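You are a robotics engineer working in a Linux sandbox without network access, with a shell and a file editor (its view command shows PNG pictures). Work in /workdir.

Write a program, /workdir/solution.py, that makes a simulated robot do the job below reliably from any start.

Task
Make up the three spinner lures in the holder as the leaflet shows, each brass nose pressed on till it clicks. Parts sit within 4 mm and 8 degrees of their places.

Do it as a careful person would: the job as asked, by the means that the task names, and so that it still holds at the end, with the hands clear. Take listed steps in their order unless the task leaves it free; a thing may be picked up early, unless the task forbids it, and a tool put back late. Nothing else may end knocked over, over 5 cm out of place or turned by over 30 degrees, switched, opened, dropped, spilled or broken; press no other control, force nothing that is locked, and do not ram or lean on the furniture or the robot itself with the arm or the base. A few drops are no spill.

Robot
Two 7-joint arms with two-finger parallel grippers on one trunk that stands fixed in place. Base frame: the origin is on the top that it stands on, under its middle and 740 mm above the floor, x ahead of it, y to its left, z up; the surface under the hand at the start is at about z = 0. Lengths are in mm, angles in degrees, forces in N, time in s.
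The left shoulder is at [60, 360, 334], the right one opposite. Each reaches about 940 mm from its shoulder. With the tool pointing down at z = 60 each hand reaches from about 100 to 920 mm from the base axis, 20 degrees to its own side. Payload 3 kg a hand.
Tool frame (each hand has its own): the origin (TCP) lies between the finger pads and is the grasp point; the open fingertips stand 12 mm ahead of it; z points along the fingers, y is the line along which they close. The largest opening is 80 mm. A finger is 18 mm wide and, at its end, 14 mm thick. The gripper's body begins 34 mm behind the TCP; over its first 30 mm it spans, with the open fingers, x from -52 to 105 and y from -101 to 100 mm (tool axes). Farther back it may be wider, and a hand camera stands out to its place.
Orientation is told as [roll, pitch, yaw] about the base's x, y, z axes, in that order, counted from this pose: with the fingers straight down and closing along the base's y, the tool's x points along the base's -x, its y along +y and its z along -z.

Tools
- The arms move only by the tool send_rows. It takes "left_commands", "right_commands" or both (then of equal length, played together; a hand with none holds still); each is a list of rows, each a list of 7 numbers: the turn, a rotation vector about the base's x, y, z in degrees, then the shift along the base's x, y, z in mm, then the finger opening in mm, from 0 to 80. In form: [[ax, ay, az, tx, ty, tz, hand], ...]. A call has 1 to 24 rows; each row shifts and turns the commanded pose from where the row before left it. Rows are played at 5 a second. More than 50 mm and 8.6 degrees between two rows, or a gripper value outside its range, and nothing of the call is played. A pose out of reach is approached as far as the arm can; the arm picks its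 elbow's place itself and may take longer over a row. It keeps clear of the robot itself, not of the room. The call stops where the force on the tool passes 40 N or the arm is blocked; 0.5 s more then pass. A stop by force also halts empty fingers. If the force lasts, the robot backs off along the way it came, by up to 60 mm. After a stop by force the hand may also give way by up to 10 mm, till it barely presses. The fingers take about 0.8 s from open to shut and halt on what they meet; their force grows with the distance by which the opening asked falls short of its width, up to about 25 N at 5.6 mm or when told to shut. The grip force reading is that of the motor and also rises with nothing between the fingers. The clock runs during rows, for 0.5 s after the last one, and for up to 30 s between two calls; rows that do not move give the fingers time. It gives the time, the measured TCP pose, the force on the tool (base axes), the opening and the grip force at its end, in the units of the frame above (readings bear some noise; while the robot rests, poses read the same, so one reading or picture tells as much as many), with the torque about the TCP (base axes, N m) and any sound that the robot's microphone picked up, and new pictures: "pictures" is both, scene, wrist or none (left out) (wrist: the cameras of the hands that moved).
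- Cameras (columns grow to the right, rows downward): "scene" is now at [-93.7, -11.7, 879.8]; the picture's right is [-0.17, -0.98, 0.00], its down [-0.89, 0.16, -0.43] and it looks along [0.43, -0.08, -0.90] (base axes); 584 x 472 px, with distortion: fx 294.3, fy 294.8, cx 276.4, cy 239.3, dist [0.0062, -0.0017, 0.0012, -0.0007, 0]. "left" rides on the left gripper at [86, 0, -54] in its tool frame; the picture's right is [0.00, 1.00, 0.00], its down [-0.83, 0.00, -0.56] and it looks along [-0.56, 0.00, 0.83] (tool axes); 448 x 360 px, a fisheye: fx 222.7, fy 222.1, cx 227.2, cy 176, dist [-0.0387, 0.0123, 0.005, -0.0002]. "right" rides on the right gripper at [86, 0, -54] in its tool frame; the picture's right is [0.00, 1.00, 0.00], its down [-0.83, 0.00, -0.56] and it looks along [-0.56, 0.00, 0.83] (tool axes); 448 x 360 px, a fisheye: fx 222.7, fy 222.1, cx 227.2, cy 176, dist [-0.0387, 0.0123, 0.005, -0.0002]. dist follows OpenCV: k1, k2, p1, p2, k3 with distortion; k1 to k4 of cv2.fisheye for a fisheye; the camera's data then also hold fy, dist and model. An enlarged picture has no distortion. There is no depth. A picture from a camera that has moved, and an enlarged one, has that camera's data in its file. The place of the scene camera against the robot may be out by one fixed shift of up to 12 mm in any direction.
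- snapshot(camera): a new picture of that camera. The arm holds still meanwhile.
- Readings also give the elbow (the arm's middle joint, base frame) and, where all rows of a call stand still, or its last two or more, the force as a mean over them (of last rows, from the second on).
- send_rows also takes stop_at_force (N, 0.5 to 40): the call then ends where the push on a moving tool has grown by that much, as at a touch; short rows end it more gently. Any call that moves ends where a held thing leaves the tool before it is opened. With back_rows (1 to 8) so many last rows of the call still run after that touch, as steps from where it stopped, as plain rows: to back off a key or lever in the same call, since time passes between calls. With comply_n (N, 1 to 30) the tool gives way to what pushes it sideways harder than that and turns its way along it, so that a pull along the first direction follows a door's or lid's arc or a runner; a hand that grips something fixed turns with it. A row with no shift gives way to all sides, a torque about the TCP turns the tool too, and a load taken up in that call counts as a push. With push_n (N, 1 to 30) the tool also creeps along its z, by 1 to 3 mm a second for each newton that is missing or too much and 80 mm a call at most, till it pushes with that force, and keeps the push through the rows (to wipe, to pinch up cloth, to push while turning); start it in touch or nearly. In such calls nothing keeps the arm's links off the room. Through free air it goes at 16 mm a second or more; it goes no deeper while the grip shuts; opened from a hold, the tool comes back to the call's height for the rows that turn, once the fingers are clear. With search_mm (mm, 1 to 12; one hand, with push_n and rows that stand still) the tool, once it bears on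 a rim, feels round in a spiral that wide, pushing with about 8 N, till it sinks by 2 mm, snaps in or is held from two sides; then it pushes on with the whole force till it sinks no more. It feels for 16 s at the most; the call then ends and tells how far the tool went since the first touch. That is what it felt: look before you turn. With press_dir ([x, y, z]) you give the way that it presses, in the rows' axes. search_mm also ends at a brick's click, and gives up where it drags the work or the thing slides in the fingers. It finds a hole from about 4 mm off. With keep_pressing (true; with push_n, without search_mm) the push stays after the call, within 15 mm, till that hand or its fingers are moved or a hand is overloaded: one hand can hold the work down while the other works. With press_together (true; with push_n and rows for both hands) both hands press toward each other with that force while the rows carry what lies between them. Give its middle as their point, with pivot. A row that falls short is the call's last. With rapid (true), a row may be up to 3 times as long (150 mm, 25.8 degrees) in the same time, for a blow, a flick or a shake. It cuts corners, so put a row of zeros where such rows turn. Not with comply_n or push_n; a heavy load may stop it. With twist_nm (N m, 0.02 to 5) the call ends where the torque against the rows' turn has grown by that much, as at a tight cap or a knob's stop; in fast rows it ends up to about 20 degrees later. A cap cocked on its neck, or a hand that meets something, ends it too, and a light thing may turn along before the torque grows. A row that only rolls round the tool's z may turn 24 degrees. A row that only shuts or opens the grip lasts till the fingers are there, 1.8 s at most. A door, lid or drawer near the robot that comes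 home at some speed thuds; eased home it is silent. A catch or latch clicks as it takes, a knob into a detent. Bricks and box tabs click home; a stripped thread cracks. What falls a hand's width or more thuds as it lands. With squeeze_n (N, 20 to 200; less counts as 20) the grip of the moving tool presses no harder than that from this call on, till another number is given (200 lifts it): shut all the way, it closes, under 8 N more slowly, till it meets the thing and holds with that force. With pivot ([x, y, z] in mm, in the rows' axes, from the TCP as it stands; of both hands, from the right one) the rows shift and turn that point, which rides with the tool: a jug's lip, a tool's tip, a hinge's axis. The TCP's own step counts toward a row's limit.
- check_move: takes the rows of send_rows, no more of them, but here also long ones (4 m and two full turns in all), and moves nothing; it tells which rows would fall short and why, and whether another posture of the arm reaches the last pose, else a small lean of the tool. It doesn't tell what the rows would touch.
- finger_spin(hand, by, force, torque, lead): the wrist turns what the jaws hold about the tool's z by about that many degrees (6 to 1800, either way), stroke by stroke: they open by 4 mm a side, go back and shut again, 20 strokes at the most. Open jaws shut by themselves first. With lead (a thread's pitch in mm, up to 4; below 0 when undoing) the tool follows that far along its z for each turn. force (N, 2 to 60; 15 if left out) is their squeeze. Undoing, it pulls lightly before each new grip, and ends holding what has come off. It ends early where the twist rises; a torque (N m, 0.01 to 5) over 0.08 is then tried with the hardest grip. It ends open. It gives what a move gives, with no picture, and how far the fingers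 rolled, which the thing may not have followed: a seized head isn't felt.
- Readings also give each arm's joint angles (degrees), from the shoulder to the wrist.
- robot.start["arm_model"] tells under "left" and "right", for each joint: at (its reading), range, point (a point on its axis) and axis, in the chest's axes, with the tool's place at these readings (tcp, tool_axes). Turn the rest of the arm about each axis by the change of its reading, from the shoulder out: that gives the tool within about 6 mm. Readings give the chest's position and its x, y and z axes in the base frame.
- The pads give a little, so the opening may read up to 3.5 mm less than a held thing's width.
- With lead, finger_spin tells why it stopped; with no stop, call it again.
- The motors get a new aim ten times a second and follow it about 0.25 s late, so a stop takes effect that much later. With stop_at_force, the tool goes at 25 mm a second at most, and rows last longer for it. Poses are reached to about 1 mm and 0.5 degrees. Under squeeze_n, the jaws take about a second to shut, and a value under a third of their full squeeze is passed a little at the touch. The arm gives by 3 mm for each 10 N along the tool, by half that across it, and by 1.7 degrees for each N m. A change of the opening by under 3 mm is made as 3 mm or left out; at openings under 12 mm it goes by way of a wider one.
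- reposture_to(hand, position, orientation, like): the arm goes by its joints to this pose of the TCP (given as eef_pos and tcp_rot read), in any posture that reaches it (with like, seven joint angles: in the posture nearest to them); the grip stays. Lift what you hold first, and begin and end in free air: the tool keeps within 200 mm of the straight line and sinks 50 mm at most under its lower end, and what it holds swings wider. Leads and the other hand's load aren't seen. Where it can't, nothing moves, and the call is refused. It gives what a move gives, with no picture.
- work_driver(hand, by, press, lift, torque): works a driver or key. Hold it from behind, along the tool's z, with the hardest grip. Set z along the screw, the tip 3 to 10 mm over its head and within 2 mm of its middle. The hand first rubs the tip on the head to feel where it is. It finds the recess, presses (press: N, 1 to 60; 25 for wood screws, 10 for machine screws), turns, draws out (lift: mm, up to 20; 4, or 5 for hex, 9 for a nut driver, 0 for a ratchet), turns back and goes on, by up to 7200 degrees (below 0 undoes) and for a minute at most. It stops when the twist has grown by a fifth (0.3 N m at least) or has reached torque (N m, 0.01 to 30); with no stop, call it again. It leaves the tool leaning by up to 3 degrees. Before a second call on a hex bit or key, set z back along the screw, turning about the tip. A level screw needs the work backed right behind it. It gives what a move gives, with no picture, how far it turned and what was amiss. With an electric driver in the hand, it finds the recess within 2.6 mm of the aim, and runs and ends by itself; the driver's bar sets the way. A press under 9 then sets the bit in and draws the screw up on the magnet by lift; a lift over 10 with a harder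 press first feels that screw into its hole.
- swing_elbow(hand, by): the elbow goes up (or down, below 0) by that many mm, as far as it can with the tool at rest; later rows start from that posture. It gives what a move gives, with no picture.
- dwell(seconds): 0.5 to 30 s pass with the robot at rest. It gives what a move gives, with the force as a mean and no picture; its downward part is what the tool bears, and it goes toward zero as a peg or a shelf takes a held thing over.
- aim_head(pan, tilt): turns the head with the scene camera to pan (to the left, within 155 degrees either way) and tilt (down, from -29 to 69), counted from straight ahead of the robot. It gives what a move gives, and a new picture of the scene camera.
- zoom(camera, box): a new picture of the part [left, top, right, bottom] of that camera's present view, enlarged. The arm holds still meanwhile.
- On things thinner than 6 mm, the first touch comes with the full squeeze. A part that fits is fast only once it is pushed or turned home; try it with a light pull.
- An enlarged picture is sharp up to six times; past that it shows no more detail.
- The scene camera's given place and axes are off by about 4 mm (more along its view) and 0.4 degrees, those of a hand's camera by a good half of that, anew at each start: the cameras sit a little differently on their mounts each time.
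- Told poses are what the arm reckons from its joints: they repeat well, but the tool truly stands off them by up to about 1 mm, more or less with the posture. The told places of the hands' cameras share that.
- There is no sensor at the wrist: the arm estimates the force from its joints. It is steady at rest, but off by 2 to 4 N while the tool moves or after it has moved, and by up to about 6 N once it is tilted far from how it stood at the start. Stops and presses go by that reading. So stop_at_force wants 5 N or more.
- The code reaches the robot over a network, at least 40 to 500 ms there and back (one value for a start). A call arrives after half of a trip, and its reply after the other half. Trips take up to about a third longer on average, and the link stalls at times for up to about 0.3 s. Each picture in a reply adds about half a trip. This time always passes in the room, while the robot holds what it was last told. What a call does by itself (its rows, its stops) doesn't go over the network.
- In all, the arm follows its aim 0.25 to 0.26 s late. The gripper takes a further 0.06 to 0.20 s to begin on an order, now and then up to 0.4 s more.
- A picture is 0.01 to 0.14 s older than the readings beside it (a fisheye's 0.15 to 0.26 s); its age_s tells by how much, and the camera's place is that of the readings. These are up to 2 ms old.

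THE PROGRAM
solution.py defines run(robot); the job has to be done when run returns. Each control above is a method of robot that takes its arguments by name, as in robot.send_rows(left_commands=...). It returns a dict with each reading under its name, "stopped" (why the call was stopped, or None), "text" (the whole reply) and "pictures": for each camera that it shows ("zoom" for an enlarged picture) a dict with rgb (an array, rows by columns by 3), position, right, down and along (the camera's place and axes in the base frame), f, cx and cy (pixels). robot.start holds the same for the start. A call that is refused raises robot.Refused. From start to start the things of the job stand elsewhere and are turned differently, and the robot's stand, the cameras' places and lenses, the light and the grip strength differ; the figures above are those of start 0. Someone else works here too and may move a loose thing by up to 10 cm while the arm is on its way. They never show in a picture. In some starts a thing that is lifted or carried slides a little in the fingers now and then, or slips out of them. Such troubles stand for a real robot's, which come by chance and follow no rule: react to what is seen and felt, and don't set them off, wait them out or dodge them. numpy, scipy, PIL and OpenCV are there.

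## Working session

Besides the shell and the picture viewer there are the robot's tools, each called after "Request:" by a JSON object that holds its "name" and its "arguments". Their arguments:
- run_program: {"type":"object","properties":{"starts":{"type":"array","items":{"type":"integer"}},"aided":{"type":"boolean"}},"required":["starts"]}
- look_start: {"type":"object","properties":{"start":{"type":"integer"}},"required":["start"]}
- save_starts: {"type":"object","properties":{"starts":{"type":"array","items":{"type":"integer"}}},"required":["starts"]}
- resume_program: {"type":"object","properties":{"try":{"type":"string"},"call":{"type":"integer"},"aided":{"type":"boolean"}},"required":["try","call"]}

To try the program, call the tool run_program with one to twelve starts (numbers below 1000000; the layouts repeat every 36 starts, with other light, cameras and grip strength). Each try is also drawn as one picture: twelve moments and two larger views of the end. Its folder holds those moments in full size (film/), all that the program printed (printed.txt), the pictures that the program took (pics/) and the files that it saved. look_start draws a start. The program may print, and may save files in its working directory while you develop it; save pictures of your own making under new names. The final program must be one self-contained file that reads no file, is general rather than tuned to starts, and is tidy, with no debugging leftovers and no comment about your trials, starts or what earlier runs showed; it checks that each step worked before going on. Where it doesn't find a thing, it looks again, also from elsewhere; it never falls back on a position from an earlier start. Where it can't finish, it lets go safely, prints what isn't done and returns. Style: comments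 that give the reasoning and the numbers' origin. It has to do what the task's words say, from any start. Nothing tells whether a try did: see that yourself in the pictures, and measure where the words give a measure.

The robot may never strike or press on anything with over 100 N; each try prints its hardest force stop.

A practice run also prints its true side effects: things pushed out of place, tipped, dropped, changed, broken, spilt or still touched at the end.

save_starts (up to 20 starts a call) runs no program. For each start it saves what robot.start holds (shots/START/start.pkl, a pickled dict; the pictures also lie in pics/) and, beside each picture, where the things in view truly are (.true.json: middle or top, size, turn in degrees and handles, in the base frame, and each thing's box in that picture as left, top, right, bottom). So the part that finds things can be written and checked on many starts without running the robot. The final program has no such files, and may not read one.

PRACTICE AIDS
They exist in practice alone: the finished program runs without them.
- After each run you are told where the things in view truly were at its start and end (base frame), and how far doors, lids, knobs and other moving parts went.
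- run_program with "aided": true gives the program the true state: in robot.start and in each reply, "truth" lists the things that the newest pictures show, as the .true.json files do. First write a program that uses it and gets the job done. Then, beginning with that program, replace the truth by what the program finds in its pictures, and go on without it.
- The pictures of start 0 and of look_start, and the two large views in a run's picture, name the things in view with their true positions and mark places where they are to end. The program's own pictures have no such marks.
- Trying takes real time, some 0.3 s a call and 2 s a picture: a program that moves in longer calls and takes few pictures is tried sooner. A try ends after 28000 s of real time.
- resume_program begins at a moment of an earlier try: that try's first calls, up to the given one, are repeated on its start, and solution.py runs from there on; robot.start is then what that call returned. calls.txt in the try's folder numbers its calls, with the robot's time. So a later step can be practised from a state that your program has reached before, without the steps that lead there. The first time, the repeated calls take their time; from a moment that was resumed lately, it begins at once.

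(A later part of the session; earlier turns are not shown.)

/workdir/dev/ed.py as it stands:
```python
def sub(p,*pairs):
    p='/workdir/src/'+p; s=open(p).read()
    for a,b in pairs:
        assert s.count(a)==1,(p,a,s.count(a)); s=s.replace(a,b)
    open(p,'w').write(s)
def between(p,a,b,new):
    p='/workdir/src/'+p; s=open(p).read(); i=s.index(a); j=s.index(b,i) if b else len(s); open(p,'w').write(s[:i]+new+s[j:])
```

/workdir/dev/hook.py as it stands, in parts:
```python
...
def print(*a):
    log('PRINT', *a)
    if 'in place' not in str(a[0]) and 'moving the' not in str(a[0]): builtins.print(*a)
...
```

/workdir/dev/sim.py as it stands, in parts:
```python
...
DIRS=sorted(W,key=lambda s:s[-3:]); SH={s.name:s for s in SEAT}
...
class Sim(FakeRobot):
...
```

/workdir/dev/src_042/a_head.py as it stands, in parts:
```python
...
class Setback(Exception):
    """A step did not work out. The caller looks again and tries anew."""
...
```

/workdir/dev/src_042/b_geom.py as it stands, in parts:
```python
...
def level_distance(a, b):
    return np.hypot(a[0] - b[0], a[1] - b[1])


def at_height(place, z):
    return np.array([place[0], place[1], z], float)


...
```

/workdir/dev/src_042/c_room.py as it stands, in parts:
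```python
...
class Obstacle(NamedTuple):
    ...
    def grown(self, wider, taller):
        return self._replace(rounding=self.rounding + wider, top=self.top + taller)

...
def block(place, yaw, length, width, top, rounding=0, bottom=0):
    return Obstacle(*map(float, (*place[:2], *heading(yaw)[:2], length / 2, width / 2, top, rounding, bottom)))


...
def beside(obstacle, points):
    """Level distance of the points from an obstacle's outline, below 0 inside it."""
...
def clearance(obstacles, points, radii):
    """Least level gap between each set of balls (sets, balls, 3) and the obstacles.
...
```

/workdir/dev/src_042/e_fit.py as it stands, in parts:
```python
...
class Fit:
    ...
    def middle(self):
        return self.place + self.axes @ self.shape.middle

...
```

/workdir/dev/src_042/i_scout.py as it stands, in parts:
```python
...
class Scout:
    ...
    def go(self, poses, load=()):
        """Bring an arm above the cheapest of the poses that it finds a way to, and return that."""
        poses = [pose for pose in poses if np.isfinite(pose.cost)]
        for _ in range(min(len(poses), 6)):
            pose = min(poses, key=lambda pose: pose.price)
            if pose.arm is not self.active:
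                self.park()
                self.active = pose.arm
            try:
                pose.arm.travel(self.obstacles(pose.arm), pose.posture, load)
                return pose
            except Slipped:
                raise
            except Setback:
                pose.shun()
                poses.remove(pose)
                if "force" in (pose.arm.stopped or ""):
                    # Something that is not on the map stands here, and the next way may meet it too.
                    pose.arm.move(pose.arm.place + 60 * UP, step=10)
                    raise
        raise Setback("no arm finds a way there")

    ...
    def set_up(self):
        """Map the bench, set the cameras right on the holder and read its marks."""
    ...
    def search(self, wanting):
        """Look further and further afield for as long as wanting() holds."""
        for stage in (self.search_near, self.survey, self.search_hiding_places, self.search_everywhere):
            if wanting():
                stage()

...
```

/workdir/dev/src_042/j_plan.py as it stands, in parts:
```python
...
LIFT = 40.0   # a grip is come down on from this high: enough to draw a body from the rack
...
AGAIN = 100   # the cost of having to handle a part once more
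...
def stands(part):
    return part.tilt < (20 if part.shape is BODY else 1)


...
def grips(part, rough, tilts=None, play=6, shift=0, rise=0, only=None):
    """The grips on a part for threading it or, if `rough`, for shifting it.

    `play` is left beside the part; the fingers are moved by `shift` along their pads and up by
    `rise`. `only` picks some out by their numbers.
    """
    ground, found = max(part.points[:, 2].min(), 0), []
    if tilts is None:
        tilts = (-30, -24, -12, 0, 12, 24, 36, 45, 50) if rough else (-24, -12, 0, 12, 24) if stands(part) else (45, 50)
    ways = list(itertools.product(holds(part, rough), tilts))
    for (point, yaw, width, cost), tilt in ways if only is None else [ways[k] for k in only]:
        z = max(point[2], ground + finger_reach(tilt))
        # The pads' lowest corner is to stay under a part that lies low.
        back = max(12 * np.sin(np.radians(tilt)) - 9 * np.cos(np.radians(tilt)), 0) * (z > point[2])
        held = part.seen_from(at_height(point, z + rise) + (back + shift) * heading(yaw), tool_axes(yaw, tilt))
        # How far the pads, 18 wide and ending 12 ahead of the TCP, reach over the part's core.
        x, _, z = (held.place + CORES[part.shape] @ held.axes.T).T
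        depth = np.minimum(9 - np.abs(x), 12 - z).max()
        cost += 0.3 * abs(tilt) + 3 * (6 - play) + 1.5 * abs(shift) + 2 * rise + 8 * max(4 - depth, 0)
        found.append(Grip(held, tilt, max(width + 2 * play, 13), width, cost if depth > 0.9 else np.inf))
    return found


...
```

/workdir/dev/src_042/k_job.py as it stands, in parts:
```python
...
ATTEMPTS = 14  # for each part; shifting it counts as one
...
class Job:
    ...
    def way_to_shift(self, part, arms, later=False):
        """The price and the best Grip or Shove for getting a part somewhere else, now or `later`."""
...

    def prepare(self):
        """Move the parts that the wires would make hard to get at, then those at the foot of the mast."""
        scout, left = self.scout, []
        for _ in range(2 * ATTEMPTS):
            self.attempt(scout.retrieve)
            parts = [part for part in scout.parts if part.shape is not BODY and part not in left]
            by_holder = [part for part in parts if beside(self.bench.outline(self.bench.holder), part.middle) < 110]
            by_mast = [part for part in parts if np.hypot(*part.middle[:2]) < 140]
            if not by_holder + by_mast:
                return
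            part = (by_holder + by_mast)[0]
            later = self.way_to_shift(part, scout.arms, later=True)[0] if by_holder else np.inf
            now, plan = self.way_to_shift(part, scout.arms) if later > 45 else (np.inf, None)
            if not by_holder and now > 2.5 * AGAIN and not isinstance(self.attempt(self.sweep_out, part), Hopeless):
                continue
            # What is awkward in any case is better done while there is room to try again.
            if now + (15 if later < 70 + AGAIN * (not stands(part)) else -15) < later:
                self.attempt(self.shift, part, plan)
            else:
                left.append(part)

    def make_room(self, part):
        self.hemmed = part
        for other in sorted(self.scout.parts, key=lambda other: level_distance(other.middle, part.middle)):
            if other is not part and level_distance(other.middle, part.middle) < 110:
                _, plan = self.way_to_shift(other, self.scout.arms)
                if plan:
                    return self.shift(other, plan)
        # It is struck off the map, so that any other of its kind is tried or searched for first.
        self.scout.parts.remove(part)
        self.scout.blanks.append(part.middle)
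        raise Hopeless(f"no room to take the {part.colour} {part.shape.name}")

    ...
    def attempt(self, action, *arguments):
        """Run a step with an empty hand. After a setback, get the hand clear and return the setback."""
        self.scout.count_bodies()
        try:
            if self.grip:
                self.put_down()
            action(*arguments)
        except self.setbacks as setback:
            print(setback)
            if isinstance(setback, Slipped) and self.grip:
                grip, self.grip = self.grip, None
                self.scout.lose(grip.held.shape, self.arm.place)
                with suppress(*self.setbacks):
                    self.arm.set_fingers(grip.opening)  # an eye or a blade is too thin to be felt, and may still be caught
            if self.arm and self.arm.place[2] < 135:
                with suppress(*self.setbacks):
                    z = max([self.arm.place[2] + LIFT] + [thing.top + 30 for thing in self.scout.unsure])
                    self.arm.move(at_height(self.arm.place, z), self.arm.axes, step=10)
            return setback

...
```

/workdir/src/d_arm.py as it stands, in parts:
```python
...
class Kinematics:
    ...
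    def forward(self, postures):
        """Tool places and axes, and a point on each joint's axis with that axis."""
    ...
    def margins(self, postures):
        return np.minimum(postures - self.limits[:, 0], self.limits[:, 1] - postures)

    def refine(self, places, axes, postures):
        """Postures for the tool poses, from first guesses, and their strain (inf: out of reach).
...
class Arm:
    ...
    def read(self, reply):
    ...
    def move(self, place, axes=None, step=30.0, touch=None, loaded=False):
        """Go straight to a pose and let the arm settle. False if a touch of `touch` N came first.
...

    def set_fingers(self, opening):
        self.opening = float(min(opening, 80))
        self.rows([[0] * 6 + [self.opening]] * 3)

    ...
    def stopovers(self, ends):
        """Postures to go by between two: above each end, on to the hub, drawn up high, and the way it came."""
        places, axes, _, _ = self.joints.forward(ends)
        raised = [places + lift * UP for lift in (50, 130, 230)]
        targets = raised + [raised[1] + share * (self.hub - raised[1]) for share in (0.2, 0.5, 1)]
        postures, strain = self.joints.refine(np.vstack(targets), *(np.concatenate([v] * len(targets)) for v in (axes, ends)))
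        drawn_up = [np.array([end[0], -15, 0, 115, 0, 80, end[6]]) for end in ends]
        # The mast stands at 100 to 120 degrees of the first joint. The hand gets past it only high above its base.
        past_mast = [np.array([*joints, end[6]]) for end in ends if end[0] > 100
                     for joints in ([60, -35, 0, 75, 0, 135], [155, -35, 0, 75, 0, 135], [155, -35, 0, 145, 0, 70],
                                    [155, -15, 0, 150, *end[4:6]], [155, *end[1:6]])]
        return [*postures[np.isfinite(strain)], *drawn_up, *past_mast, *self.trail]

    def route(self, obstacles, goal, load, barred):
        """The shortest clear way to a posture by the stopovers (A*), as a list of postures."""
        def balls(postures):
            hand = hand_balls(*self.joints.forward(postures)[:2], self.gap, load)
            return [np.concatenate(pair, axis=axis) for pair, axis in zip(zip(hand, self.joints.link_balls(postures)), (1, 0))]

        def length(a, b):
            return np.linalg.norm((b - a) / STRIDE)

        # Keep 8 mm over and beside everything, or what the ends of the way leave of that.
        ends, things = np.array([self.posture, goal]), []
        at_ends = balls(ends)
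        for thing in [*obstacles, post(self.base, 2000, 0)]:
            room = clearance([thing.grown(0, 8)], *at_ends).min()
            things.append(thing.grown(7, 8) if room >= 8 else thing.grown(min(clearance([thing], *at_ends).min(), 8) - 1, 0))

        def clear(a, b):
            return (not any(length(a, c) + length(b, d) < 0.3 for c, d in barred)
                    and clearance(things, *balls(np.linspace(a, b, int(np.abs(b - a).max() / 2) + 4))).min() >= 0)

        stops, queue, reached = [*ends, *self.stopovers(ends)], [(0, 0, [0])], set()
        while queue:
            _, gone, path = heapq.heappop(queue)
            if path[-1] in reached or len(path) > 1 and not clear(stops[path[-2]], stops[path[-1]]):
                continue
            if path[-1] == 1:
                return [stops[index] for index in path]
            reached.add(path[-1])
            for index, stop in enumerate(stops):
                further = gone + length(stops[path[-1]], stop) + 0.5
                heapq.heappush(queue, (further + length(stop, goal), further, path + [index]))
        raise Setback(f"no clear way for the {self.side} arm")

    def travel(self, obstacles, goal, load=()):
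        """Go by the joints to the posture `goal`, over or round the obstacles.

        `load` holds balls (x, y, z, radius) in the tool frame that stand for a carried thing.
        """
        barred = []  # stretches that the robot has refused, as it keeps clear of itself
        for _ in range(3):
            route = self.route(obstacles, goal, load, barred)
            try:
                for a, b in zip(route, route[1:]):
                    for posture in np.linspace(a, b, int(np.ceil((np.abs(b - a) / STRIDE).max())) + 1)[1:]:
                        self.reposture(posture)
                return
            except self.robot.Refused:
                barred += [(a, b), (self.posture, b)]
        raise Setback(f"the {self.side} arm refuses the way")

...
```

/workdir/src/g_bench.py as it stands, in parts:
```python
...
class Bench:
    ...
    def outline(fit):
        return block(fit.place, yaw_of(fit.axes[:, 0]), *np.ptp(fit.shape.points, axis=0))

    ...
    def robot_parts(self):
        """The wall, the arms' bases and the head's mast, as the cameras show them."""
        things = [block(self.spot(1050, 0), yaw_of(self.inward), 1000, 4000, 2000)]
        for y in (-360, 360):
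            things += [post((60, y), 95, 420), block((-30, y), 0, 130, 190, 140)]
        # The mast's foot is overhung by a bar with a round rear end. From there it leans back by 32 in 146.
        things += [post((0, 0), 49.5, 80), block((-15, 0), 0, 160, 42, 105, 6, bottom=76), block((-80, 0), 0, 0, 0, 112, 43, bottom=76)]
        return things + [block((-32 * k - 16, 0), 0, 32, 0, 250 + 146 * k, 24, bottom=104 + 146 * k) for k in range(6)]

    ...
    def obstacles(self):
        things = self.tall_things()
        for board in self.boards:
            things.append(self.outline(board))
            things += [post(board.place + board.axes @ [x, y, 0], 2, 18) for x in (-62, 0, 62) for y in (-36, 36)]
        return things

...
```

```bash
cd /workdir; cat > dev/t_rise.py <<'E'
import re,glob,numpy as np,collections
rows=[]
for f in sorted(glob.glob('runs/0[2-4]*/log.txt')):
    L=open(f).read().split('\n')
    for i,l in enumerate(L):
        m=re.search(r' pick (.+?) ([\d.]+) (left|right) cost (\d+) room ([\d.]+) yaw (-?\d+) tilt (-?\d+) at \[(.*?)\]',l)
        if not m or m[1]=='body': continue
        t=float(m[7]); z=float(m[8].split()[2]); r=z-(1.5+12*np.cos(np.radians(t))+9*abs(np.sin(np.radians(t))))
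        rise=[x for x in (3.8,6.3) for g in (0,12,4) if abs(r-g-x)<.12]
        if rise:
            nxt=[x for x in L[i+1:i+6] if 'gap' in x or 'PRINT' in x]
            print(f[5:18],m[1],m[2][:5],'cost',m[4],'tilt',m[7],'rise',rise[0],'|',[re.sub(r'^\[.*?\] *','',x)[:60] for x in nxt[:2]])
E
python dev/t_rise.py
```

```text
022_start181/ nose 17.7 cost 77 tilt 36 rise 3.8 | ['gap 11.6 held [-20.85   0.03   1.73]', 'let go at [201.4 -63.9  31.7] F [0.9 0.9 0. ] gap 11.4 tilt ']
022_start187/ nose 17.7 cost 128 tilt -24 rise 3.8 | ['gap 11.4 held [-9.91  0.02 18.75]', 'let go at [221.6 -26.2  33.8] F [ 1.4 -2.7  1.1] gap 11.4 ti']
022_start194/ nose 17.7 cost 76 tilt 36 rise 3.8 | ['PRINT the fingers closed to 0.2 mm in taking the nose']
022_start197/ propeller 47.6 cost 91 tilt -24 rise 3.8 | ['PRINT the fingers closed to 0.0 mm in taking the propeller']
022_start199/ nose 31.84 cost 78 tilt 36 rise 3.8 | ['gap 26.4 held [ -8.3  -13.42  11.38]', 'let go at [310.5  30.2  20.6] F [-0.8  0.2  1.5] gap 26.4 ti']
025_start216/ small bead 16.8 cost 97 tilt -30 rise 3.8 | ['gap 11.8 held [ 7.17 -0.   19.18]', 'let go at [ 417.1 -436.2   20.9] F [-0.7  0.3  0.7] gap 11.8']
025_start233/ big bead 19.6 cost 76 tilt -30 rise 3.8 | ['gap 13.7 held [ 4.25 -0.02 20.61]', 'let go at [196.1 -84.3  21.3] F [ 0.1 -0.6 -0.2] gap 13.7 ti']
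025_start235/ nose 16.7 cost 92 tilt 0 rise 6.3 | ['gap 11.8 held [ 4.36  0.04 13.37]', 'PRINT the part has slipped from the fingers']
026_start219/ nose 16.7 cost 68 tilt 0 rise 6.3 | ['gap 11.7 held [15.75  0.02 13.1 ]', 'let go at [248.6 -34.5  32.2] F [ 0.  -0.2  0.4] gap 11.7 ti']
026_start219/ nose 16.7 cost 53 tilt -0 rise 3.8 | ['gap 11.9 held [ 7.79  0.02 11.83]', 'let go at [ 136.4 -136.4   18.5] F [ 0.8 -0.5  0.9] gap 11.9']
026_start223/ big bead 19.6 cost 81 tilt -0 rise 6.3 | ['gap 13.5 held [ 0.76 -0.02 14.03]', 'let go at [293.9 -55.1  28.6] F [-1.  -1.2  1.3] gap 13.5 ti']
026_start223/ big bead 19.6 cost 56 tilt 45 rise 3.8 | ['gap 14.0 held [-9.65  0.    7.33]', 'let go at [304.1 -35.1  28.9] F [0.4 0.1 0.8] gap 14.0 tilt ']
026_start224/ nose 32.89 cost 144 tilt 36 rise 3.8 | ['PRINT the fingers missed the nose']
026_start224/ nose 32.89 cost 158 tilt 36 rise 3.8 | ['PRINT the fingers missed the nose']
026_start230/ small bead 16.8 cost 69 tilt -0 rise 6.3 | ['gap 11.1 held [ 7.65  0.01 19.6 ]', 'let go at [209.9 -49.7  32.6] F [-2.6  1.   0.1] gap 11.1 ti']
026_start271/ nose 16.7 cost 95 tilt -0 rise 6.3 | ['gap 11.3 held [ 4.63 -0.02 13.65]', 'let go at [306.1  26.5  20.5] F [-0.4 -0.2  0.1] gap 11.3 ti']
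026_start271/ nose 30.84 cost 72 tilt 36 rise 3.8 | ['gap 26.1 held [ -8.16 -13.42  10.88]', 'let go at [365.4 -49.9  19.2] F [-0.5 -0.6 -0.6] gap 26.1 ti']
027_start224/ nose 32.89 cost 133 tilt -0 rise 6.3 | ['gap 11.6 held [-5.29  9.   12.88]', 'let go at [276.  106.2  19.9] F [ 0.  -0.5  1.2] gap 11.6 ti']
030_start220/ nose 30.84 cost 88 tilt -0 rise 6.3 | ['gap 25.9 held [  6.96 -13.42  13.44]', 'let go at [184.9 174.1  20.4] F [-0.3  0.6  0. ] gap 25.9 ti']
030_start220/ nose 16.7 cost 89 tilt -0 rise 6.3 | ['gap 11.5 held [-18.68   0.01  13.52]', 'let go at [195.3 177.1  20.2] F [-1.   0.3  0.5] gap 11.5 ti']
031_start220/ nose 30.84 cost 60 tilt 0 rise 6.3 | ['PRINT the fingers missed the nose', 'PRINT moving the brass nose to where there is more room']
032_start219/ nose 16.7 cost 69 tilt -0 rise 6.3 | ['gap 11.7 held [14.85 -0.01 13.38]', 'let go at [247.8 -34.2  32.3] F [ 1.1 -0.1  0.3] gap 11.7 ti']
032_start219/ nose 16.7 cost 52 tilt -0 rise 3.8 | ['gap 12.4 held [ 8.17 -0.01 10.41]', 'let go at [ 158.2 -136.    18.9] F [0.2 0.3 1.9] gap 11.9 ti']
032_start230/ small bead 16.8 cost 70 tilt 0 rise 6.3 | ['gap 11.4 held [ 6.64 -0.   19.91]', 'let go at [210.2 -48.9  32.7] F [-1.4  0.1  1.8] gap 11.4 ti']
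032_start230/ nose 21.64 cost 118 tilt -24 rise 3.8 | ['gap 12.3 held [-3.58  2.71 16.3 ]', 'let go at [225.3 -42.4  28.7] F [0.3 0.5 4.8] gap 11.8 tilt ']
032_start260/ nose 32.89 cost 142 tilt 0 rise 6.3 | ['gap 11.9 held [-5.09  9.01 13.87]', 'let go at [222.7  31.9  33.2] F [ 0.  -1.2  0.5] gap 11.9 ti']
032_start260/ nose 16.7 cost 110 tilt -30 rise 3.8 | ['gap 12.4 held [-3.45 -0.02 17.22]', 'let go at [235.2  28.5  28.5] F [-0.1  0.5 -1.5] gap 12.4 ti']
032_start307/ nose 30.84 cost 74 tilt 36 rise 3.8 | ['gap 26.2 held [ -8.32 -13.42  11.07]', 'let go at [365.9 -49.8  19.9] F [-1.1  2.7  6. ] gap 26.0 ti']
037_start296/ nose 32.89 cost 138 tilt 0 rise 6.3 | ['gap 19.7 held [-4.87  9.02 13.18]', 'let go at [222.6  32.3  32.3] F [ 1.3 -0.7 -0.6] gap 19.6 ti']
037_start297/ small bead 16.8 cost 93 tilt 36 rise 3.8 | ['PRINT the fingers missed the small bead']
037_start298/ nose 16.7 cost 90 tilt 45 rise 3.8 | ['gap 12.2 held [-0.27  0.01 19.32]', 'let go at [392.  -69.4  19.8] F [-1.  -1.5  1.1] gap 12.2 ti']
037_start298/ nose 16.7 cost 102 tilt -30 rise 3.8 | ['gap 11.9 held [15.79 -0.   14.57]', 'let go at [375.5 -62.4  21.7] F [1.8 0.8 3.6] gap 11.9 tilt ']
037_start299/ nose 16.7 cost 81 tilt 45 rise 6.3 | ['gap 12.0 held [-4.96  0.03 18.16]', 'let go at [287.   20.9  27.5] F [-0.3 -2.6  2.8] gap 12.0 ti']
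039_start324/ big bead 19.6 cost 119 tilt 45 rise 3.8 | ['gap 14.6 held [-10.14  -0.03  17.99]', 'let go at [ 531.9 -312.7   32.4] F [-1.   1.2  3.2] gap 14.4']
039_start326/ propeller 29.41 cost 141 tilt 36 rise 3.8 | ['gap 9.8 held [-14.96  -0.01  14.6 ]', 'let go at [347.6  98.   21.3] F [ 0.1 -0.5 -1.2] gap 9.4 til']
039_start326/ nose 30.84 cost 68 tilt 36 rise 3.8 | ['gap 26.1 held [ -9.47 -13.42  11.4 ]', 'let go at [241.7  33.   49.2] F [0.7 0.4 2.8] gap 26.1 tilt ']
039_start327/ nose 16.7 cost 67 tilt 0 rise 6.3 | ['gap 11.7 held [15.12  0.04 13.47]', 'let go at [248.1 -34.3  32.5] F [-0.2 -0.3  0.5] gap 11.7 ti']
039_start327/ nose 16.7 cost 51 tilt -0 rise 3.8 | ['gap 12.3 held [ 7.98  0.01 10.94]', 'let go at [ 136.1 -135.7   18. ] F [ 1.4 -0.1  1.3] gap 12.3']
040_start332/ nose 32.89 cost 140 tilt -0 rise 6.3 | ['gap 19.2 held [-4.27  9.01 13.58]', 'let go at [221.7  32.7  32.2] F [-0.5 -0.5 -0.5] gap 19.2 ti']
040_start333/ small bead 15.0 cost 130 tilt 36 rise 3.8 | ['gap 11.0 held [-4.88  5.5  12.76]', 'let go at [381.9 -40.1  20.5] F [0.2 1.8 0.9] gap 11.0 tilt ']
040_start334/ nose 16.7 cost 85 tilt 45 rise 3.8 | ['gap 12.3 held [ 0.2   0.02 19.29]', 'let go at [392.1 -69.2  20.6] F [-3.4  1.9 -1.8] gap 12.3 ti']
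040_start335/ nose 16.7 cost 79 tilt 45 rise 6.3 | ['gap 12.0 held [-3.   -0.02 20.99]', 'let go at [283.2  13.8  30.9] F [ 0.3 -1.3  0.6] gap 12.0 ti']
040_start337/ propeller 46.6 cost 109 tilt 36 rise 3.8 | ['gap 9.8 held [-12.51  -0.01  16.75]', 'let go at [167.2  24.   34.3] F [-0.1 -0.9  1.1] gap 9.8 til']
040_start338/ small bead 16.8 cost 70 tilt -0 rise 6.3 | ['gap 11.0 held [ 7.09  0.01 19.69]', 'let go at [210.1 -49.2  32.2] F [ 0.   0.8 -0.3] gap 11.0 ti']
040_start338/ nose 21.65 cost 116 tilt -24 rise 3.8 | ['gap 11.9 held [-4.2   2.71 17.43]', 'PRINT the part has slipped from the fingers']
040_start339/ propeller 14.8 cost 40 tilt 36 rise 3.8 | ['gap 10.3 held [-10.01   1.71  15.27]', 'let go at [285.6 -75.9  20.6] F [-0.6  0.7  2.4] gap 10.1 ti']
040_start340/ big bead 19.6 cost 56 tilt 36 rise 3.8 | ['gap 14.8 held [-9.   -0.   18.41]', 'let go at [ 309.4 -114.    20.4] F [ 0.3 -3.3  3.8] gap 14.8']
040_start341/ big bead 19.6 cost 76 tilt -30 rise 3.8 | ['gap 14.1 held [ 3.55 -0.01 20.9 ]', 'let go at [197.4 -84.9  20.9] F [-1.   0.9  2.9] gap 14.1 ti']
042_start373/ propeller 46.6 cost 87 tilt 36 rise 3.8 | ['gap 9.9 held [-11.65  -0.01  16.75]', 'let go at [286.4  31.6  20.8] F [-0.8  3.2  0.7] gap 9.9 til']
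044_start360/ small bead 16.8 cost 79 tilt -30 rise 3.8 | ['PRINT the fingers missed the small bead', 'PRINT moving the orange big bead to where there is more room']
044_start362/ small bead 16.8 cost 65 tilt 36 rise 3.8 | ['gap 11.0 held [-11.73   0.01  16.45]', 'let go at [159.6 137.8  20.3] F [ 0.6 -0.8  2.9] gap 10.9 ti']
044_start362/ nose 30.84 cost 69 tilt 36 rise 3.8 | ['gap 26.2 held [ -7.87 -13.42  12.32]', 'let go at [239.   30.3  32.5] F [0.8 0.5 2. ] gap 26.2 tilt ']
044_start363/ nose 16.7 cost 69 tilt -0 rise 6.3 | ['gap 11.6 held [10.86 -0.01 12.79]', 'let go at [244.3 -32.5  31.3] F [-0.4 -1.   2.3] gap 11.6 ti']
044_start363/ nose 16.7 cost 50 tilt 0 rise 3.8 | ['gap 12.4 held [ 8.18 -0.04 10.53]', 'let go at [296.3  86.6  18. ] F [-1.1 -0.9 -0.1] gap 12.4 ti']
044_start369/ small bead 16.8 cost 87 tilt 36 rise 3.8 | ['PRINT the fingers missed the small bead']
044_start409/ small bead 16.8 cost 134 tilt -30 rise 3.8 | ['PRINT no arm finds a way there', 'PRINT sweeping the yellow small bead out into the open']
044_start409/ propeller 46.6 cost 87 tilt 36 rise 3.8 | ['PRINT the fingers missed the propeller', 'PRINT the propeller is no longer where it was']
044_start409/ small bead 16.8 cost 133 tilt -30 rise 3.8 | ['PRINT no arm finds a way there']
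044_start409/ small bead 16.8 cost 134 tilt -30 rise 3.8 | ['PRINT no arm finds a way there']
044_start409/ small bead 16.8 cost 134 tilt -30 rise 3.8 | ['PRINT no arm finds a way there']
044_start409/ small bead 16.8 cost 135 tilt -30 rise 3.8 | ['PRINT no arm finds a way there']
044_start409/ small bead 16.8 cost 172 tilt 50 rise 3.8 | ['PRINT no arm finds a way there']
044_start409/ small bead 16.8 cost 135 tilt -30 rise 3.8 | ['PRINT no arm finds a way there']
044_start409/ small bead 16.8 cost 136 tilt -30 rise 3.8 | ['PRINT no arm finds a way there']
044_start409/ small bead 16.8 cost 135 tilt -30 rise 3.8 | ['PRINT no arm finds a way there']
044_start409/ small bead 16.8 cost 135 tilt -30 rise 3.8 | ['PRINT no arm finds a way there']
044_start409/ small bead 16.8 cost 135 tilt -30 rise 3.8 | ['PRINT no arm finds a way there']
044_start409/ small bead 16.8 cost 134 tilt -30 rise 3.8 | ['PRINT no arm finds a way there']
044_start409/ small bead 16.8 cost 135 tilt -30 rise 3.8 | ['PRINT no arm finds a way there']
```

```bash
cd /workdir; python - <<'E'
exec(open('/workdir/dev/ed.py').read())
sub('g_bench.py',("block((-30, y), 0, 130, 190, 140)]","block((-30, y), 0, 130, 190, 20)]"))
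sub('d_arm.py',
('''    def set_fingers(self, opening):''','''    def rise(self, z):
        """Go straight up to z, or as far as the arm can without swinging its elbow out."""
        places = np.linspace(self.place, at_height(self.place, z), 7)[1:]
        _, strain = self.joints.refine(places, np.array([self.axes] * 6), [self.posture] * 6)
        if np.isfinite(strain).any():
            self.move(places[np.isfinite(strain)][-1], self.axes, step=10)

    def set_fingers(self, opening):'''),
('''    def route(self, obstacles, goal, load, barred):
        """The shortest clear way to a posture by the stopovers (A*), as a list of postures."""''',
'''    def route(self, obstacles, goal, load, barred, margin):
        """The shortest clear way to a posture by the stopovers (A*), as a list of postures; or None."""'''),
('''        # Keep 8 mm over and beside everything, or what the ends of the way leave of that.''',
'''        # Keep the margin over and beside everything, or what the ends of the way leave of it.'''),
('''            room = clearance([thing.grown(0, 8)], *at_ends).min()
            things.append(thing.grown(7, 8) if room >= 8 else thing.grown(min(clearance([thing], *at_ends).min(), 8) - 1, 0))
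''','''            taller = thing.grown(0, margin)
            thing = taller if clearance([taller], *at_ends).min() >= margin else thing
            things.append(thing.grown(min(clearance([thing], *at_ends).min(), margin) - 1, 0))
'''),
('''        raise Setback(f"no clear way for the {self.side} arm")

''','''
'''),
('''            route = self.route(obstacles, goal, load, barred)
''','''            route = self.route(obstacles, goal, load, barred, 8) or self.route(obstacles, goal, load, barred, 3)
            if route is None:
                raise Setback(f"no clear way for the {self.side} arm")
'''))
sub('i_scout.py',("pose.arm.move(pose.arm.place + 60 * UP, step=10)","pose.arm.rise(pose.arm.place[2] + 60)"))
sub('j_plan.py',("+ 1.5 * abs(shift) + 2 * rise + 8 * max(4 - depth, 0)","+ 1.5 * abs(shift) + (2 + 0.1 * abs(tilt)) * rise + 8 * max(4 - depth, 0)"))
sub('k_job.py',
('''                    z = max([self.arm.place[2] + LIFT] + [thing.top + 30 for thing in self.scout.unsure])
                    self.arm.move(at_height(self.arm.place, z), self.arm.axes, step=10)
''','''                    self.arm.rise(max([self.arm.place[2] + LIFT] + [thing.top + 30 for thing in self.scout.unsure]))
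'''))
between('k_job.py','    def prepare(self):','    def make_room','''    def prepare(self):
        """Move the parts that the wires would make hard to get at, then those at the foot of the mast."""
        scout, tried = self.scout, []  # three tries at one place are enough
        for _ in range(2 * ATTEMPTS):
            self.attempt(scout.retrieve)
            parts = [part for part in scout.parts if part.shape is not BODY
                     and sum(level_distance(part.middle, place) < 6 for place in tried) < 3]
            by_holder = [part for part in parts if beside(self.bench.outline(self.bench.holder), part.middle) < 110]
            # Round the mast, the outer parts are in the way of the inner ones.
            by_mast = sorted((part for part in parts if np.hypot(*part.middle[:2]) < 140), key=lambda part: -np.hypot(*part.middle[:2]))
            if not by_holder + by_mast:
                return
            part = (by_holder + by_mast)[0]
            tried.append(part.middle)
            later = self.way_to_shift(part, scout.arms, later=True)[0] if by_holder else np.inf
            now, plan = self.way_to_shift(part, scout.arms) if later > 45 else (np.inf, None)
            if not by_holder and now > 2.5 * AGAIN and not isinstance(self.attempt(self.sweep_out, part), Hopeless):
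                continue
            # What is awkward in any case is better done while there is room to try again.
            if now + (15 if later < 70 + AGAIN * (not stands(part)) else -15) < later:
                self.attempt(self.shift, part, plan)
            else:
                tried += [part.middle] * 2

''')
E
cat > dev/t360.py <<'E'
import sys; sys.argv=['x']
exec(open('/workdir/dev/sim.py').read().split("if __name__=='__main__'")[0])
P=builtins.print
R=Sim(DIRS[0],0); job=R.job=Job(R); sc=job.scout; sc.set_up(); sc.unsure=[]; sc.parts=list(R.parts)
arm=sc.arms[1]; arm.gap=30
for q in ([82,2,5,171,104,28,-166],[-16,47,94,168,109,-19,-186],[-21,55,102,166,118,-29,-193],[-26,54,109,162,134,-33,-205]):
  for trail in ([],[np.array([82,2,5,169,100,28,-166.])]):
    arm.posture=np.array(q,float); arm.trail=trail
    for m in (8,3):
        t=time.process_time(); r=arm.route(sc.obstacles(arm),arm.home,(),[],m); P(q,len(trail),m,r and np.round(r[1:-1]).tolist(),'%.1fs'%(time.process_time()-t))
arm.posture=np.array([82,2,5,171,104,28,-166.]); (arm.place,),(arm.axes,),_,_=arm.joints.forward(arm.posture[None]); arm.move=lambda *a,**k:P('move',a[0]); arm.rise(arm.place[2]+40)
E
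timeout 300 python dev/t360.py; (AT=-54,70 V=1 PREP=1 timeout 250 python dev/sim.py 13:0 | tail -22 | cut -c1-250)
```

```text
[82, 2, 5, 171, 104, 28, -166] 0 8 [] 0.0s
[82, 2, 5, 171, 104, 28, -166] 0 3 [] 0.0s
[82, 2, 5, 171, 104, 28, -166] 1 8 [] 0.0s
[82, 2, 5, 171, 104, 28, -166] 1 3 [] 0.0s
[-16, 47, 94, 168, 109, -19, -186] 0 8 None 0.2s
[-16, 47, 94, 168, 109, -19, -186] 0 3 None 0.2s
[-16, 47, 94, 168, 109, -19, -186] 1 8 None 0.2s
[-16, 47, 94, 168, 109, -19, -186] 1 3 None 0.2s
[-21, 55, 102, 166, 118, -29, -193] 0 8 None 0.3s
[-21, 55, 102, 166, 118, -29, -193] 0 3 None 0.2s
[-21, 55, 102, 166, 118, -29, -193] 1 8 None 0.3s
[-21, 55, 102, 166, 118, -29, -193] 1 3 None 0.3s
[-26, 54, 109, 162, 134, -33, -205] 0 8 None 0.3s
[-26, 54, 109, 162, 134, -33, -205] 0 3 [[-60.0, -15.0, 0.0, 115.0, 0.0, 80.0, 0.0]] 0.1s
[-26, 54, 109, 162, 134, -33, -205] 1 8 None 0.3s
[-26, 54, 109, 162, 134, -33, -205] 1 3 [[-60.0, -15.0, 0.0, 115.0, 0.0, 80.0, 0.0]] 0.1s
[169] PRINT moving the yellow small bead to where there is more room
[184] pick small bead tilt 0 [ 11 -88] open 19 left cost 117 room 3.8 yaw -255 tilt 50 nw [ 15 -94] q [ 127.    8.   -0.  169. -126.   48.   -3.]
[200]   to left cost 50 room 10.1 yaw 0 tilt 45 nw [-40 170] q [ 75.  31.  -0. 122.  55.  57.  31.]
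13 0 FAIL calls 209 pics 34 picks 1 cpu 27 MB 207 | moving the yellow small bead to where there is more room; dear small bead [ 11 -88] 117 r3.8; CAP
```

```bash
cd /workdir; python - <<'E'
exec(open('/workdir/dev/ed.py').read())
sub('d_arm.py',
('''        return [*postures[np.isfinite(strain)], *drawn_up, *past_mast, *self.trail]
''','''        # Out of a corner, one joint at a time may be the only way.
        nudged = (ends[:, None] + np.vstack([np.eye(7), -np.eye(7)])[[0, 1, 2, 3, 7, 8, 9, 10]] * 25).reshape(-1, 7)
        nudged = nudged[self.joints.margins(nudged).min(axis=1) > 2]
        return [*postures[np.isfinite(strain)], *drawn_up, *past_mast, *nudged, *self.trail]
'''))
E
timeout 300 python dev/t360.py
```

```text
[82, 2, 5, 171, 104, 28, -166] 0 8 [] 0.0s
[82, 2, 5, 171, 104, 28, -166] 0 3 [] 0.0s
[82, 2, 5, 171, 104, 28, -166] 1 8 [] 0.0s
[82, 2, 5, 171, 104, 28, -166] 1 3 [] 0.0s
[-16, 47, 94, 168, 109, -19, -186] 0 8 [[-41.0, 47.0, 94.0, 168.0, 109.0, -19.0, -186.0], [-85.0, -10.0, 0.0, 125.0, 0.0, 65.0, 0.0]] 0.5s
[-16, 47, 94, 168, 109, -19, -186] 0 3 [[-16.0, 22.0, 94.0, 168.0, 109.0, -19.0, -186.0], [-60.0, -10.0, 0.0, 150.0, 0.0, 65.0, 0.0]] 0.5s
[-16, 47, 94, 168, 109, -19, -186] 1 8 [[-41.0, 47.0, 94.0, 168.0, 109.0, -19.0, -186.0], [-85.0, -10.0, 0.0, 125.0, 0.0, 65.0, 0.0]] 0.5s
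[-16, 47, 94, 168, 109, -19, -186] 1 3 [[-16.0, 22.0, 94.0, 168.0, 109.0, -19.0, -186.0], [-60.0, -10.0, 0.0, 150.0, 0.0, 65.0, 0.0]] 0.7s
[-21, 55, 102, 166, 118, -29, -193] 0 8 [[-46.0, 55.0, 102.0, 166.0, 118.0, -29.0, -193.0], [-85.0, -10.0, 0.0, 125.0, 0.0, 65.0, 0.0]] 0.7s
[-21, 55, 102, 166, 118, -29, -193] 0 3 [[-21.0, 30.0, 102.0, 166.0, 118.0, -29.0, -193.0], [-60.0, -10.0, 25.0, 125.0, 0.0, 65.0, 0.0]] 0.6s
[-21, 55, 102, 166, 118, -29, -193] 1 8 [[-46.0, 55.0, 102.0, 166.0, 118.0, -29.0, -193.0], [-85.0, -10.0, 0.0, 125.0, 0.0, 65.0, 0.0]] 0.7s
[-21, 55, 102, 166, 118, -29, -193] 1 3 [[-21.0, 30.0, 102.0, 166.0, 118.0, -29.0, -193.0], [-60.0, -10.0, 25.0, 125.0, 0.0, 65.0, 0.0]] 0.6s
[-26, 54, 109, 162, 134, -33, -205] 0 8 [[-60.0, -10.0, 25.0, 125.0, 0.0, 65.0, 0.0]] 0.2s
[-26, 54, 109, 162, 134, -33, -205] 0 3 [[-60.0, -10.0, 25.0, 125.0, 0.0, 65.0, 0.0]] 0.2s
[-26, 54, 109, 162, 134, -33, -205] 1 8 [[-60.0, -10.0, 25.0, 125.0, 0.0, 65.0, 0.0]] 0.2s
[-26, 54, 109, 162, 134, -33, -205] 1 3 [[-60.0, -10.0, 25.0, 125.0, 0.0, 65.0, 0.0]] 0.2s
```

```bash
cd /workdir; python - <<'E'
exec(open('/workdir/dev/ed.py').read())
sub('d_arm.py',
('''        nudged = (ends[:, None] + np.vstack([np.eye(7), -np.eye(7)])[[0, 1, 2, 3, 7, 8, 9, 10]] * 25).reshape(-1, 7)
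        nudged = nudged[self.joints.margins(nudged).min(axis=1) > 2]
        return [*postures[np.isfinite(strain)], *drawn_up, *past_mast, *nudged, *self.trail]
''','''        nudged = np.array([end + by * np.eye(7)[joint] for end in ends for joint in (0, 1, 3) for by in (-25, 25)])
        nudged = nudged[self.joints.margins(nudged).min(axis=1) > 2]
        return [*postures[np.isfinite(strain)], *drawn_up, *past_mast, *nudged, *self.trail]
'''),
('''    def route(self, obstacles, goal, load, barred, margin):
        """The shortest clear way to a posture by the stopovers (A*), as a list of postures; or None."""''',
'''    def route(self, obstacles, goal, load, barred):
        """The shortest clear way to a posture by the stopovers (A*), as a list of postures."""'''),
('''        # Keep the margin over and beside everything, or what the ends of the way leave of it.''',
'''        # Keep 8 mm over and beside everything, or what the ends of the way leave of that.'''),
('''            taller = thing.grown(0, margin)
            thing = taller if clearance([taller], *at_ends).min() >= margin else thing
            things.append(thing.grown(min(clearance([thing], *at_ends).min(), margin) - 1, 0))
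''','''            room = clearance([thing.grown(0, 8)], *at_ends).min()
            things.append(thing.grown(7, 8) if room >= 8 else thing.grown(min(clearance([thing], *at_ends).min(), 8) - 1, 0))
'''),
('''path + [index]))
''','''path + [index]))
        raise Setback(f"no clear way for the {self.side} arm")
'''),
('''            route = self.route(obstacles, goal, load, barred, 8) or self.route(obstacles, goal, load, barred, 3)
            if route is None:
                raise Setback(f"no clear way for the {self.side} arm")
''','''            route = self.route(obstacles, goal, load, barred)
'''))
E
diff dev/src_042/d_arm.py src/d_arm.py
python - <<'E'
s=open('/workdir/dev/t360.py').read()
s=s.replace("for m in (8,3):","for m in (8,):").replace("t=time.process_time(); r=arm.route(sc.obstacles(arm),arm.home,(),[],m); P(","t=time.process_time(); r=None\n        with suppress(Setback): r=arm.route(sc.obstacles(arm),arm.home,(),[])\n        P(")
open('/workdir/dev/t360.py','w').write(s)
E
timeout 300 python dev/t360.py
```

```text
63c63,65
<         sound = (margins.min(axis=1) > 4) & (np.abs(postures[:, 2]) < 45) & (postures[:, 3] > 55) & (postures[:, 5] > 10)
---
>         sound = (margins.min(axis=1) > 4) & (np.abs(postures[:, 2]) < 45) & (postures[:, 3] > 55)
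>         # A stretched wrist has to swing widely for a small move, unless it bends in the plane of the arm.
>         sound &= postures[:, 5] > np.where(np.abs(postures[:, 4]) < 30, -5, 10)
172a175,181
>     def rise(self, z):
>         """Go straight up to z, or as far as the arm can without swinging its elbow out."""
>         places = np.linspace(self.place, at_height(self.place, z), 7)[1:]
>         _, strain = self.joints.refine(places, np.array([self.axes] * 6), [self.posture] * 6)
>         if np.isfinite(strain).any():
>             self.move(places[np.isfinite(strain)][-1], self.axes, step=10)
> 
214c223,226
<         return [*postures[np.isfinite(strain)], *drawn_up, *past_mast, *self.trail]
---
>         # Out of a corner, one joint at a time may be the only way.
>         nudged = np.array([end + by * np.eye(7)[joint] for end in ends for joint in (0, 1, 3) for by in (-25, 25)])
>         nudged = nudged[self.joints.margins(nudged).min(axis=1) > 2]
>         return [*postures[np.isfinite(strain)], *drawn_up, *past_mast, *nudged, *self.trail]
[82, 2, 5, 171, 104, 28, -166] 0 8 [] 0.0s
[82, 2, 5, 171, 104, 28, -166] 1 8 [] 0.0s
[-16, 47, 94, 168, 109, -19, -186] 0 8 [[-41.0, 47.0, 94.0, 168.0, 109.0, -19.0, -186.0], [-85.0, -10.0, 0.0, 125.0, 0.0, 65.0, 0.0]] 0.7s
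[-16, 47, 94, 168, 109, -19, -186] 1 8 [[-41.0, 47.0, 94.0, 168.0, 109.0, -19.0, -186.0], [-85.0, -10.0, 0.0, 125.0, 0.0, 65.0, 0.0]] 0.7s
[-21, 55, 102, 166, 118, -29, -193] 0 8 [[-46.0, 55.0, 102.0, 166.0, 118.0, -29.0, -193.0], [-85.0, -10.0, 0.0, 125.0, 0.0, 65.0, 0.0]] 0.7s
[-21, 55, 102, 166, 118, -29, -193] 1 8 [[-46.0, 55.0, 102.0, 166.0, 118.0, -29.0, -193.0], [-85.0, -10.0, 0.0, 125.0, 0.0, 65.0, 0.0]] 0.7s
[-26, 54, 109, 162, 134, -33, -205] 0 8 None 0.4s
[-26, 54, 109, 162, 134, -33, -205] 1 8 None 0.5s
```

```bash
cd /workdir; sed -i 's/for joint in (0, 1, 3) for by/for joint in range(4) for by/' src/d_arm.py; sed -n 170,260p runs/044_start362/log.txt | grep "pick\|travel\|let go\|PRINT\|gap" | cut -c1-200; grep -B14 -A12 -m1 "fingers missed" runs/044_start361/log.txt | cut -c1-220
```

```text
[605 1047s]  pick small bead 24.8 right cost 75 room 8.9 yaw -210 tilt -0 at [195.84 265.66  13.5 ] q [ 77.  39.   0. 106.  -0.  35. -72.]
[606 1052s]    travel: the right arm refuses the way [ 73.  25.   2. 120.  22.  26. -64.] [ 77.  39.   0. 106.  -0.  35. -72.]
[606 1052s] PRINT no arm finds a way there
[612 1063s]  pick small bead 24.8 right cost 77 room 7.4 yaw -225 tilt 0 at [195.83 265.    13.5 ] q [ 78.  39.   0. 106.  -0.  35. -57.]
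[614 1068s]    travel: the right arm refuses the way [ 76.  20.  -1. 112.   0.  48. -60.] [ 78.  39.   0. 106.  -0.  35. -57.]
[614 1068s] PRINT no arm finds a way there
[622 1085s]  pick small bead 18.8 right cost 136 room 2.2 yaw -195 tilt -12 at [191.89 266.73  15.11] q [  77.   39.   -0.  105.   21.   37. -105.]
[625 1096s]    travel: the right arm refuses the way [  74.   21.   -1.  111.   16.   50. -103.] [  77.   39.   -0.  105.   21.   37. -105.]
[625 1096s] PRINT no arm finds a way there
[631 1110s]  pick small bead 18.8 right cost 113 room 3.6 yaw -225 tilt -12 at [192.98 268.39  15.11] q [ 78.  38.  -1. 109.  23.  28. -77.]
[635 1123s]    travel: the right arm stopped (right hand): the arm was blocked; the commanded pose is now the measured one [ 74.  31.   1. 111.  14.  38. -68.] [ 78.  38.  -1. 109.  23.  28. -77.]
[635 1123s] PRINT no arm finds a way there
[643 1139s]  pick small bead 18.8 right cost 100 room 3.9 yaw -195 tilt 0 at [199.73 264.75  13.5 ] q [ 77.  39.   1. 106.  -1.  35. -87.]
[646 1149s]    travel: the right arm refuses the way [ 76.  20.  -0. 112.   0.  48. -60.] [ 77.  39.   1. 106.  -1.  35. -87.]
[646 1149s] PRINT no arm finds a way there
[653 1162s]  pick small bead 24.8 right cost 79 room 6.9 yaw -225 tilt -0 at [195.92 265.73  13.5 ] q [ 78.  39.   0. 106.  -0.  35. -57.]
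[657 1174s]    travel: the right arm refuses the way [ 76.  20.  -0. 112.   0.  48. -60.] [ 78.  39.   0. 106.  -0.  35. -57.]
[657 1174s] PRINT no arm finds a way there
[662 1184s]  pick small bead 18.8 right cost 131 room 2.5 yaw -195 tilt -12 at [191.77 267.05  15.11] q [  77.   39.   -0.  105.   21.   37. -105.]
[663 1190s]    travel: the right arm refuses the way [  74.   21.   -1.  111.   16.   50. -103.] [  77.   39.   -0.  105.   21.   37. -105.]
[663 1190s] PRINT no arm finds a way there
[670 1205s]  pick small bead 16.8 right cost 65 room 7.8 yaw -30 tilt 36 at [195.79 265.76  20.3 ] q [ 72.  39.  -0. 106.  58.  43.  55.]
[676 1220s]   gap 11.0 held [-11.73   0.01  16.45]
[680 1230s]   let go at [159.6 137.8  20.3] F [ 0.6 -0.8  2.9] gap 10.9 tilt 36 part [159.44 137.65   0.1 ] tilt 0
[689 1247s]  pick small bead 24.8 right cost 10 room 15.0 yaw -120 tilt -0 at [159.38 137.71  13.5 ] q [  79.   24.    0.  135.   -0.   21. -161.]
[697 1263s]   gap 11.8 held [ 0.39 -0.   13.4 ]
[707 1278s]   in hand white small bead share 0.74 at [347.52 218.88 108.24] tilt 0.4 yaw 120 | ('small white bead', array([ 0.55, -0.1 ,  0.74]), 1) moved [ 0.02  0.12 -0.54] gap 11.8 fitted
[712 1289s]   let go at [347.8 219.2  84.1] F [ 0.6 -0.2  1.3] gap 11.8 tilt -0 part [347.42 219.28  71.24] tilt 0
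[718 1296s] PRINT green lure: white small bead in place
[727 1312s]  pick small bead 24.8 left cost 15 room 15.0 yaw -135 tilt -24 at [614.92 454.45  16.12] q [ -13.   37.    0.  106.   15.   58. -158.]
[735 1327s]   gap 11.2 held [ 6.22  0.   14.31]
[743 1336s]   in hand yellow small bead share 0.73 at [304.73 176.02 108.08] tilt 1.4 yaw -90 | ('small yellow bead', array([-0.36,  0.11,  0.58]), 1) moved [-0.06  0.06 -0.06] gap 11.2 fitted
[748 1347s]   let go at [303.9 176.9  86.9] F [-1.1 -0.6  1.8] gap 11.2 tilt -24 part [303.83 176.92  71.38] tilt 1
[754 1354s] PRINT blue lure: yellow small bead in place
[104 152s]  inspect left nw [263. 259.] gold propeller share 0.84 at [368.92   0.9    0.  ] tilt 0.0 yaw 4 | ('gold propeller', array([-0.08, -0.1 ,  0.  ]), 0) 4s
[110 164s]  inspect left nw [275. 346.] silver propeller share 0.81 at [444.15 -40.19   0.  ] tilt 0.0 yaw 71 | ('silver propeller', array([ 0.15, -0.19,  0.  ]), 0) 4s
[120 181s]  inspect right nw [257. 548.] brass nose share 0.76 at [ 553.78 -213.01    6.35] tilt 90.0 yaw -66 | ('brass nose', array([-0.  ,  0.55, -0.65]), 90) 4s
[125 189s]  inspect right nw [287. 563.] brass nose share 0.82 at [ 600.03 -205.78    6.35] tilt 90.0 yaw 174 | ('brass nose', array([ 0.48,  0.57, -0.65]), 90) 4s
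[131 199s]  inspect right nw [ 77. 578.] red big bead share 0.89 at [ 455.71 -350.08   12.  ] tilt 0.0 yaw -2 | ('big red bead', array([ 0.71, -0.08,  0.  ]), 0) 4s
[137 208s]  inspect right nw [282. 646.] white small bead share 0.99 at [ 652.87 -255.89    0.  ] tilt 0.0 yaw -0 | ('small white bead', array([-0.13,  0.11, -0.5 ]), 0) 4s
[142 217s]  inspect right nw [ 47. 654.] pink big bead share 0.97 at [ 485.97 -423.11   12.  ] tilt 0.0 yaw -3 | ('big pink bead', array([-0.03, -0.11,  0.  ]), 0) 4s
[142 217s] head [-2.54 -3.99  7.25 -0.39 -0.17 -0.06] 13 rack [ 456.72 -162.5    -0.  ] boards [array([217.82, -59.98,  -0.  ]), array([ 465.45, -391.88,   -0.  ])]
[142 217s]  shift? big bead [ 455.71 -350.08   19.  ] later 11 Grip 2s
[142 217s]  shift? propeller [105.36  -2.04   5.  ]  161 Grip 2s
[142 217s] PRINT moving the gold propeller to where there is more room
[150 241s]  inspect left nw [73. 76.] gold propeller share 0.74 at [105.84  -2.42   0.  ] tilt 0.0 yaw 47 | ('gold propeller', array([ 0.84, -0.42,  0.  ]), 0) 2s
[150 241s]  shift? propeller [105.84  -2.42   5.  ]  156 Grip 2s
[150 241s]  pick propeller 42.66492859144649 left cost 156 room 1.8 yaw -193 tilt -24 at [109.24  -3.23  16.12] q [  78.   13.   -0.  151.   41.   34. -154.]
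[158 257s] PRINT the fingers missed the propeller
[159 259s]  shift? propeller [105.84  -2.42   5.  ]  157 Grip 3s
[159 259s] PRINT moving the gold propeller to where there is more room
[170 280s]  inspect right nw [73. 77.] gold propeller share 0.75 at [88.78  7.4   0.  ] tilt 0.0 yaw 158 | ('gold propeller', array([-0.22, -0.6 ,  0.  ]), 0) 2s
[170 280s]  shift? propeller [88.78  7.4   5.  ]  inf NoneType 1s
[170 280s] PRINT no room to take the propeller
[171 285s]  shift? propeller [88.78  7.4   5.  ]  inf NoneType 2s
[171 285s] PRINT sweeping the gold propeller out into the open
[182 333s]    up share 0.82
[182 333s]  inspect left nw [209. 491.] yellow body share 0.82 at [ 494.41 -199.2     4.  ] tilt 0.0 yaw -0 | ('yellow lure body', array([ 0.41, -0.2 ,  0.  ]), 0) 2s
[182 333s]  pick body 14.1 left cost 20 room 12.1 yaw -150 tilt -33 at [ 494.41 -199.2    72.  ] q [  45.   49.   -0.   78.   35.   67. -123.]
[191 347s]   in hand yellow body share 0.81 at [ 494.03 -199.91   43.74] tilt 0.2 yaw -0 | ('yellow lure body', array([0.05, 0.23, 0.74]), 0) moved [-0.26  0.19 -0.24] gap 1.7 fitted
[191 347s]   gap 1.7 held [36.33  0.18 57.56]
```

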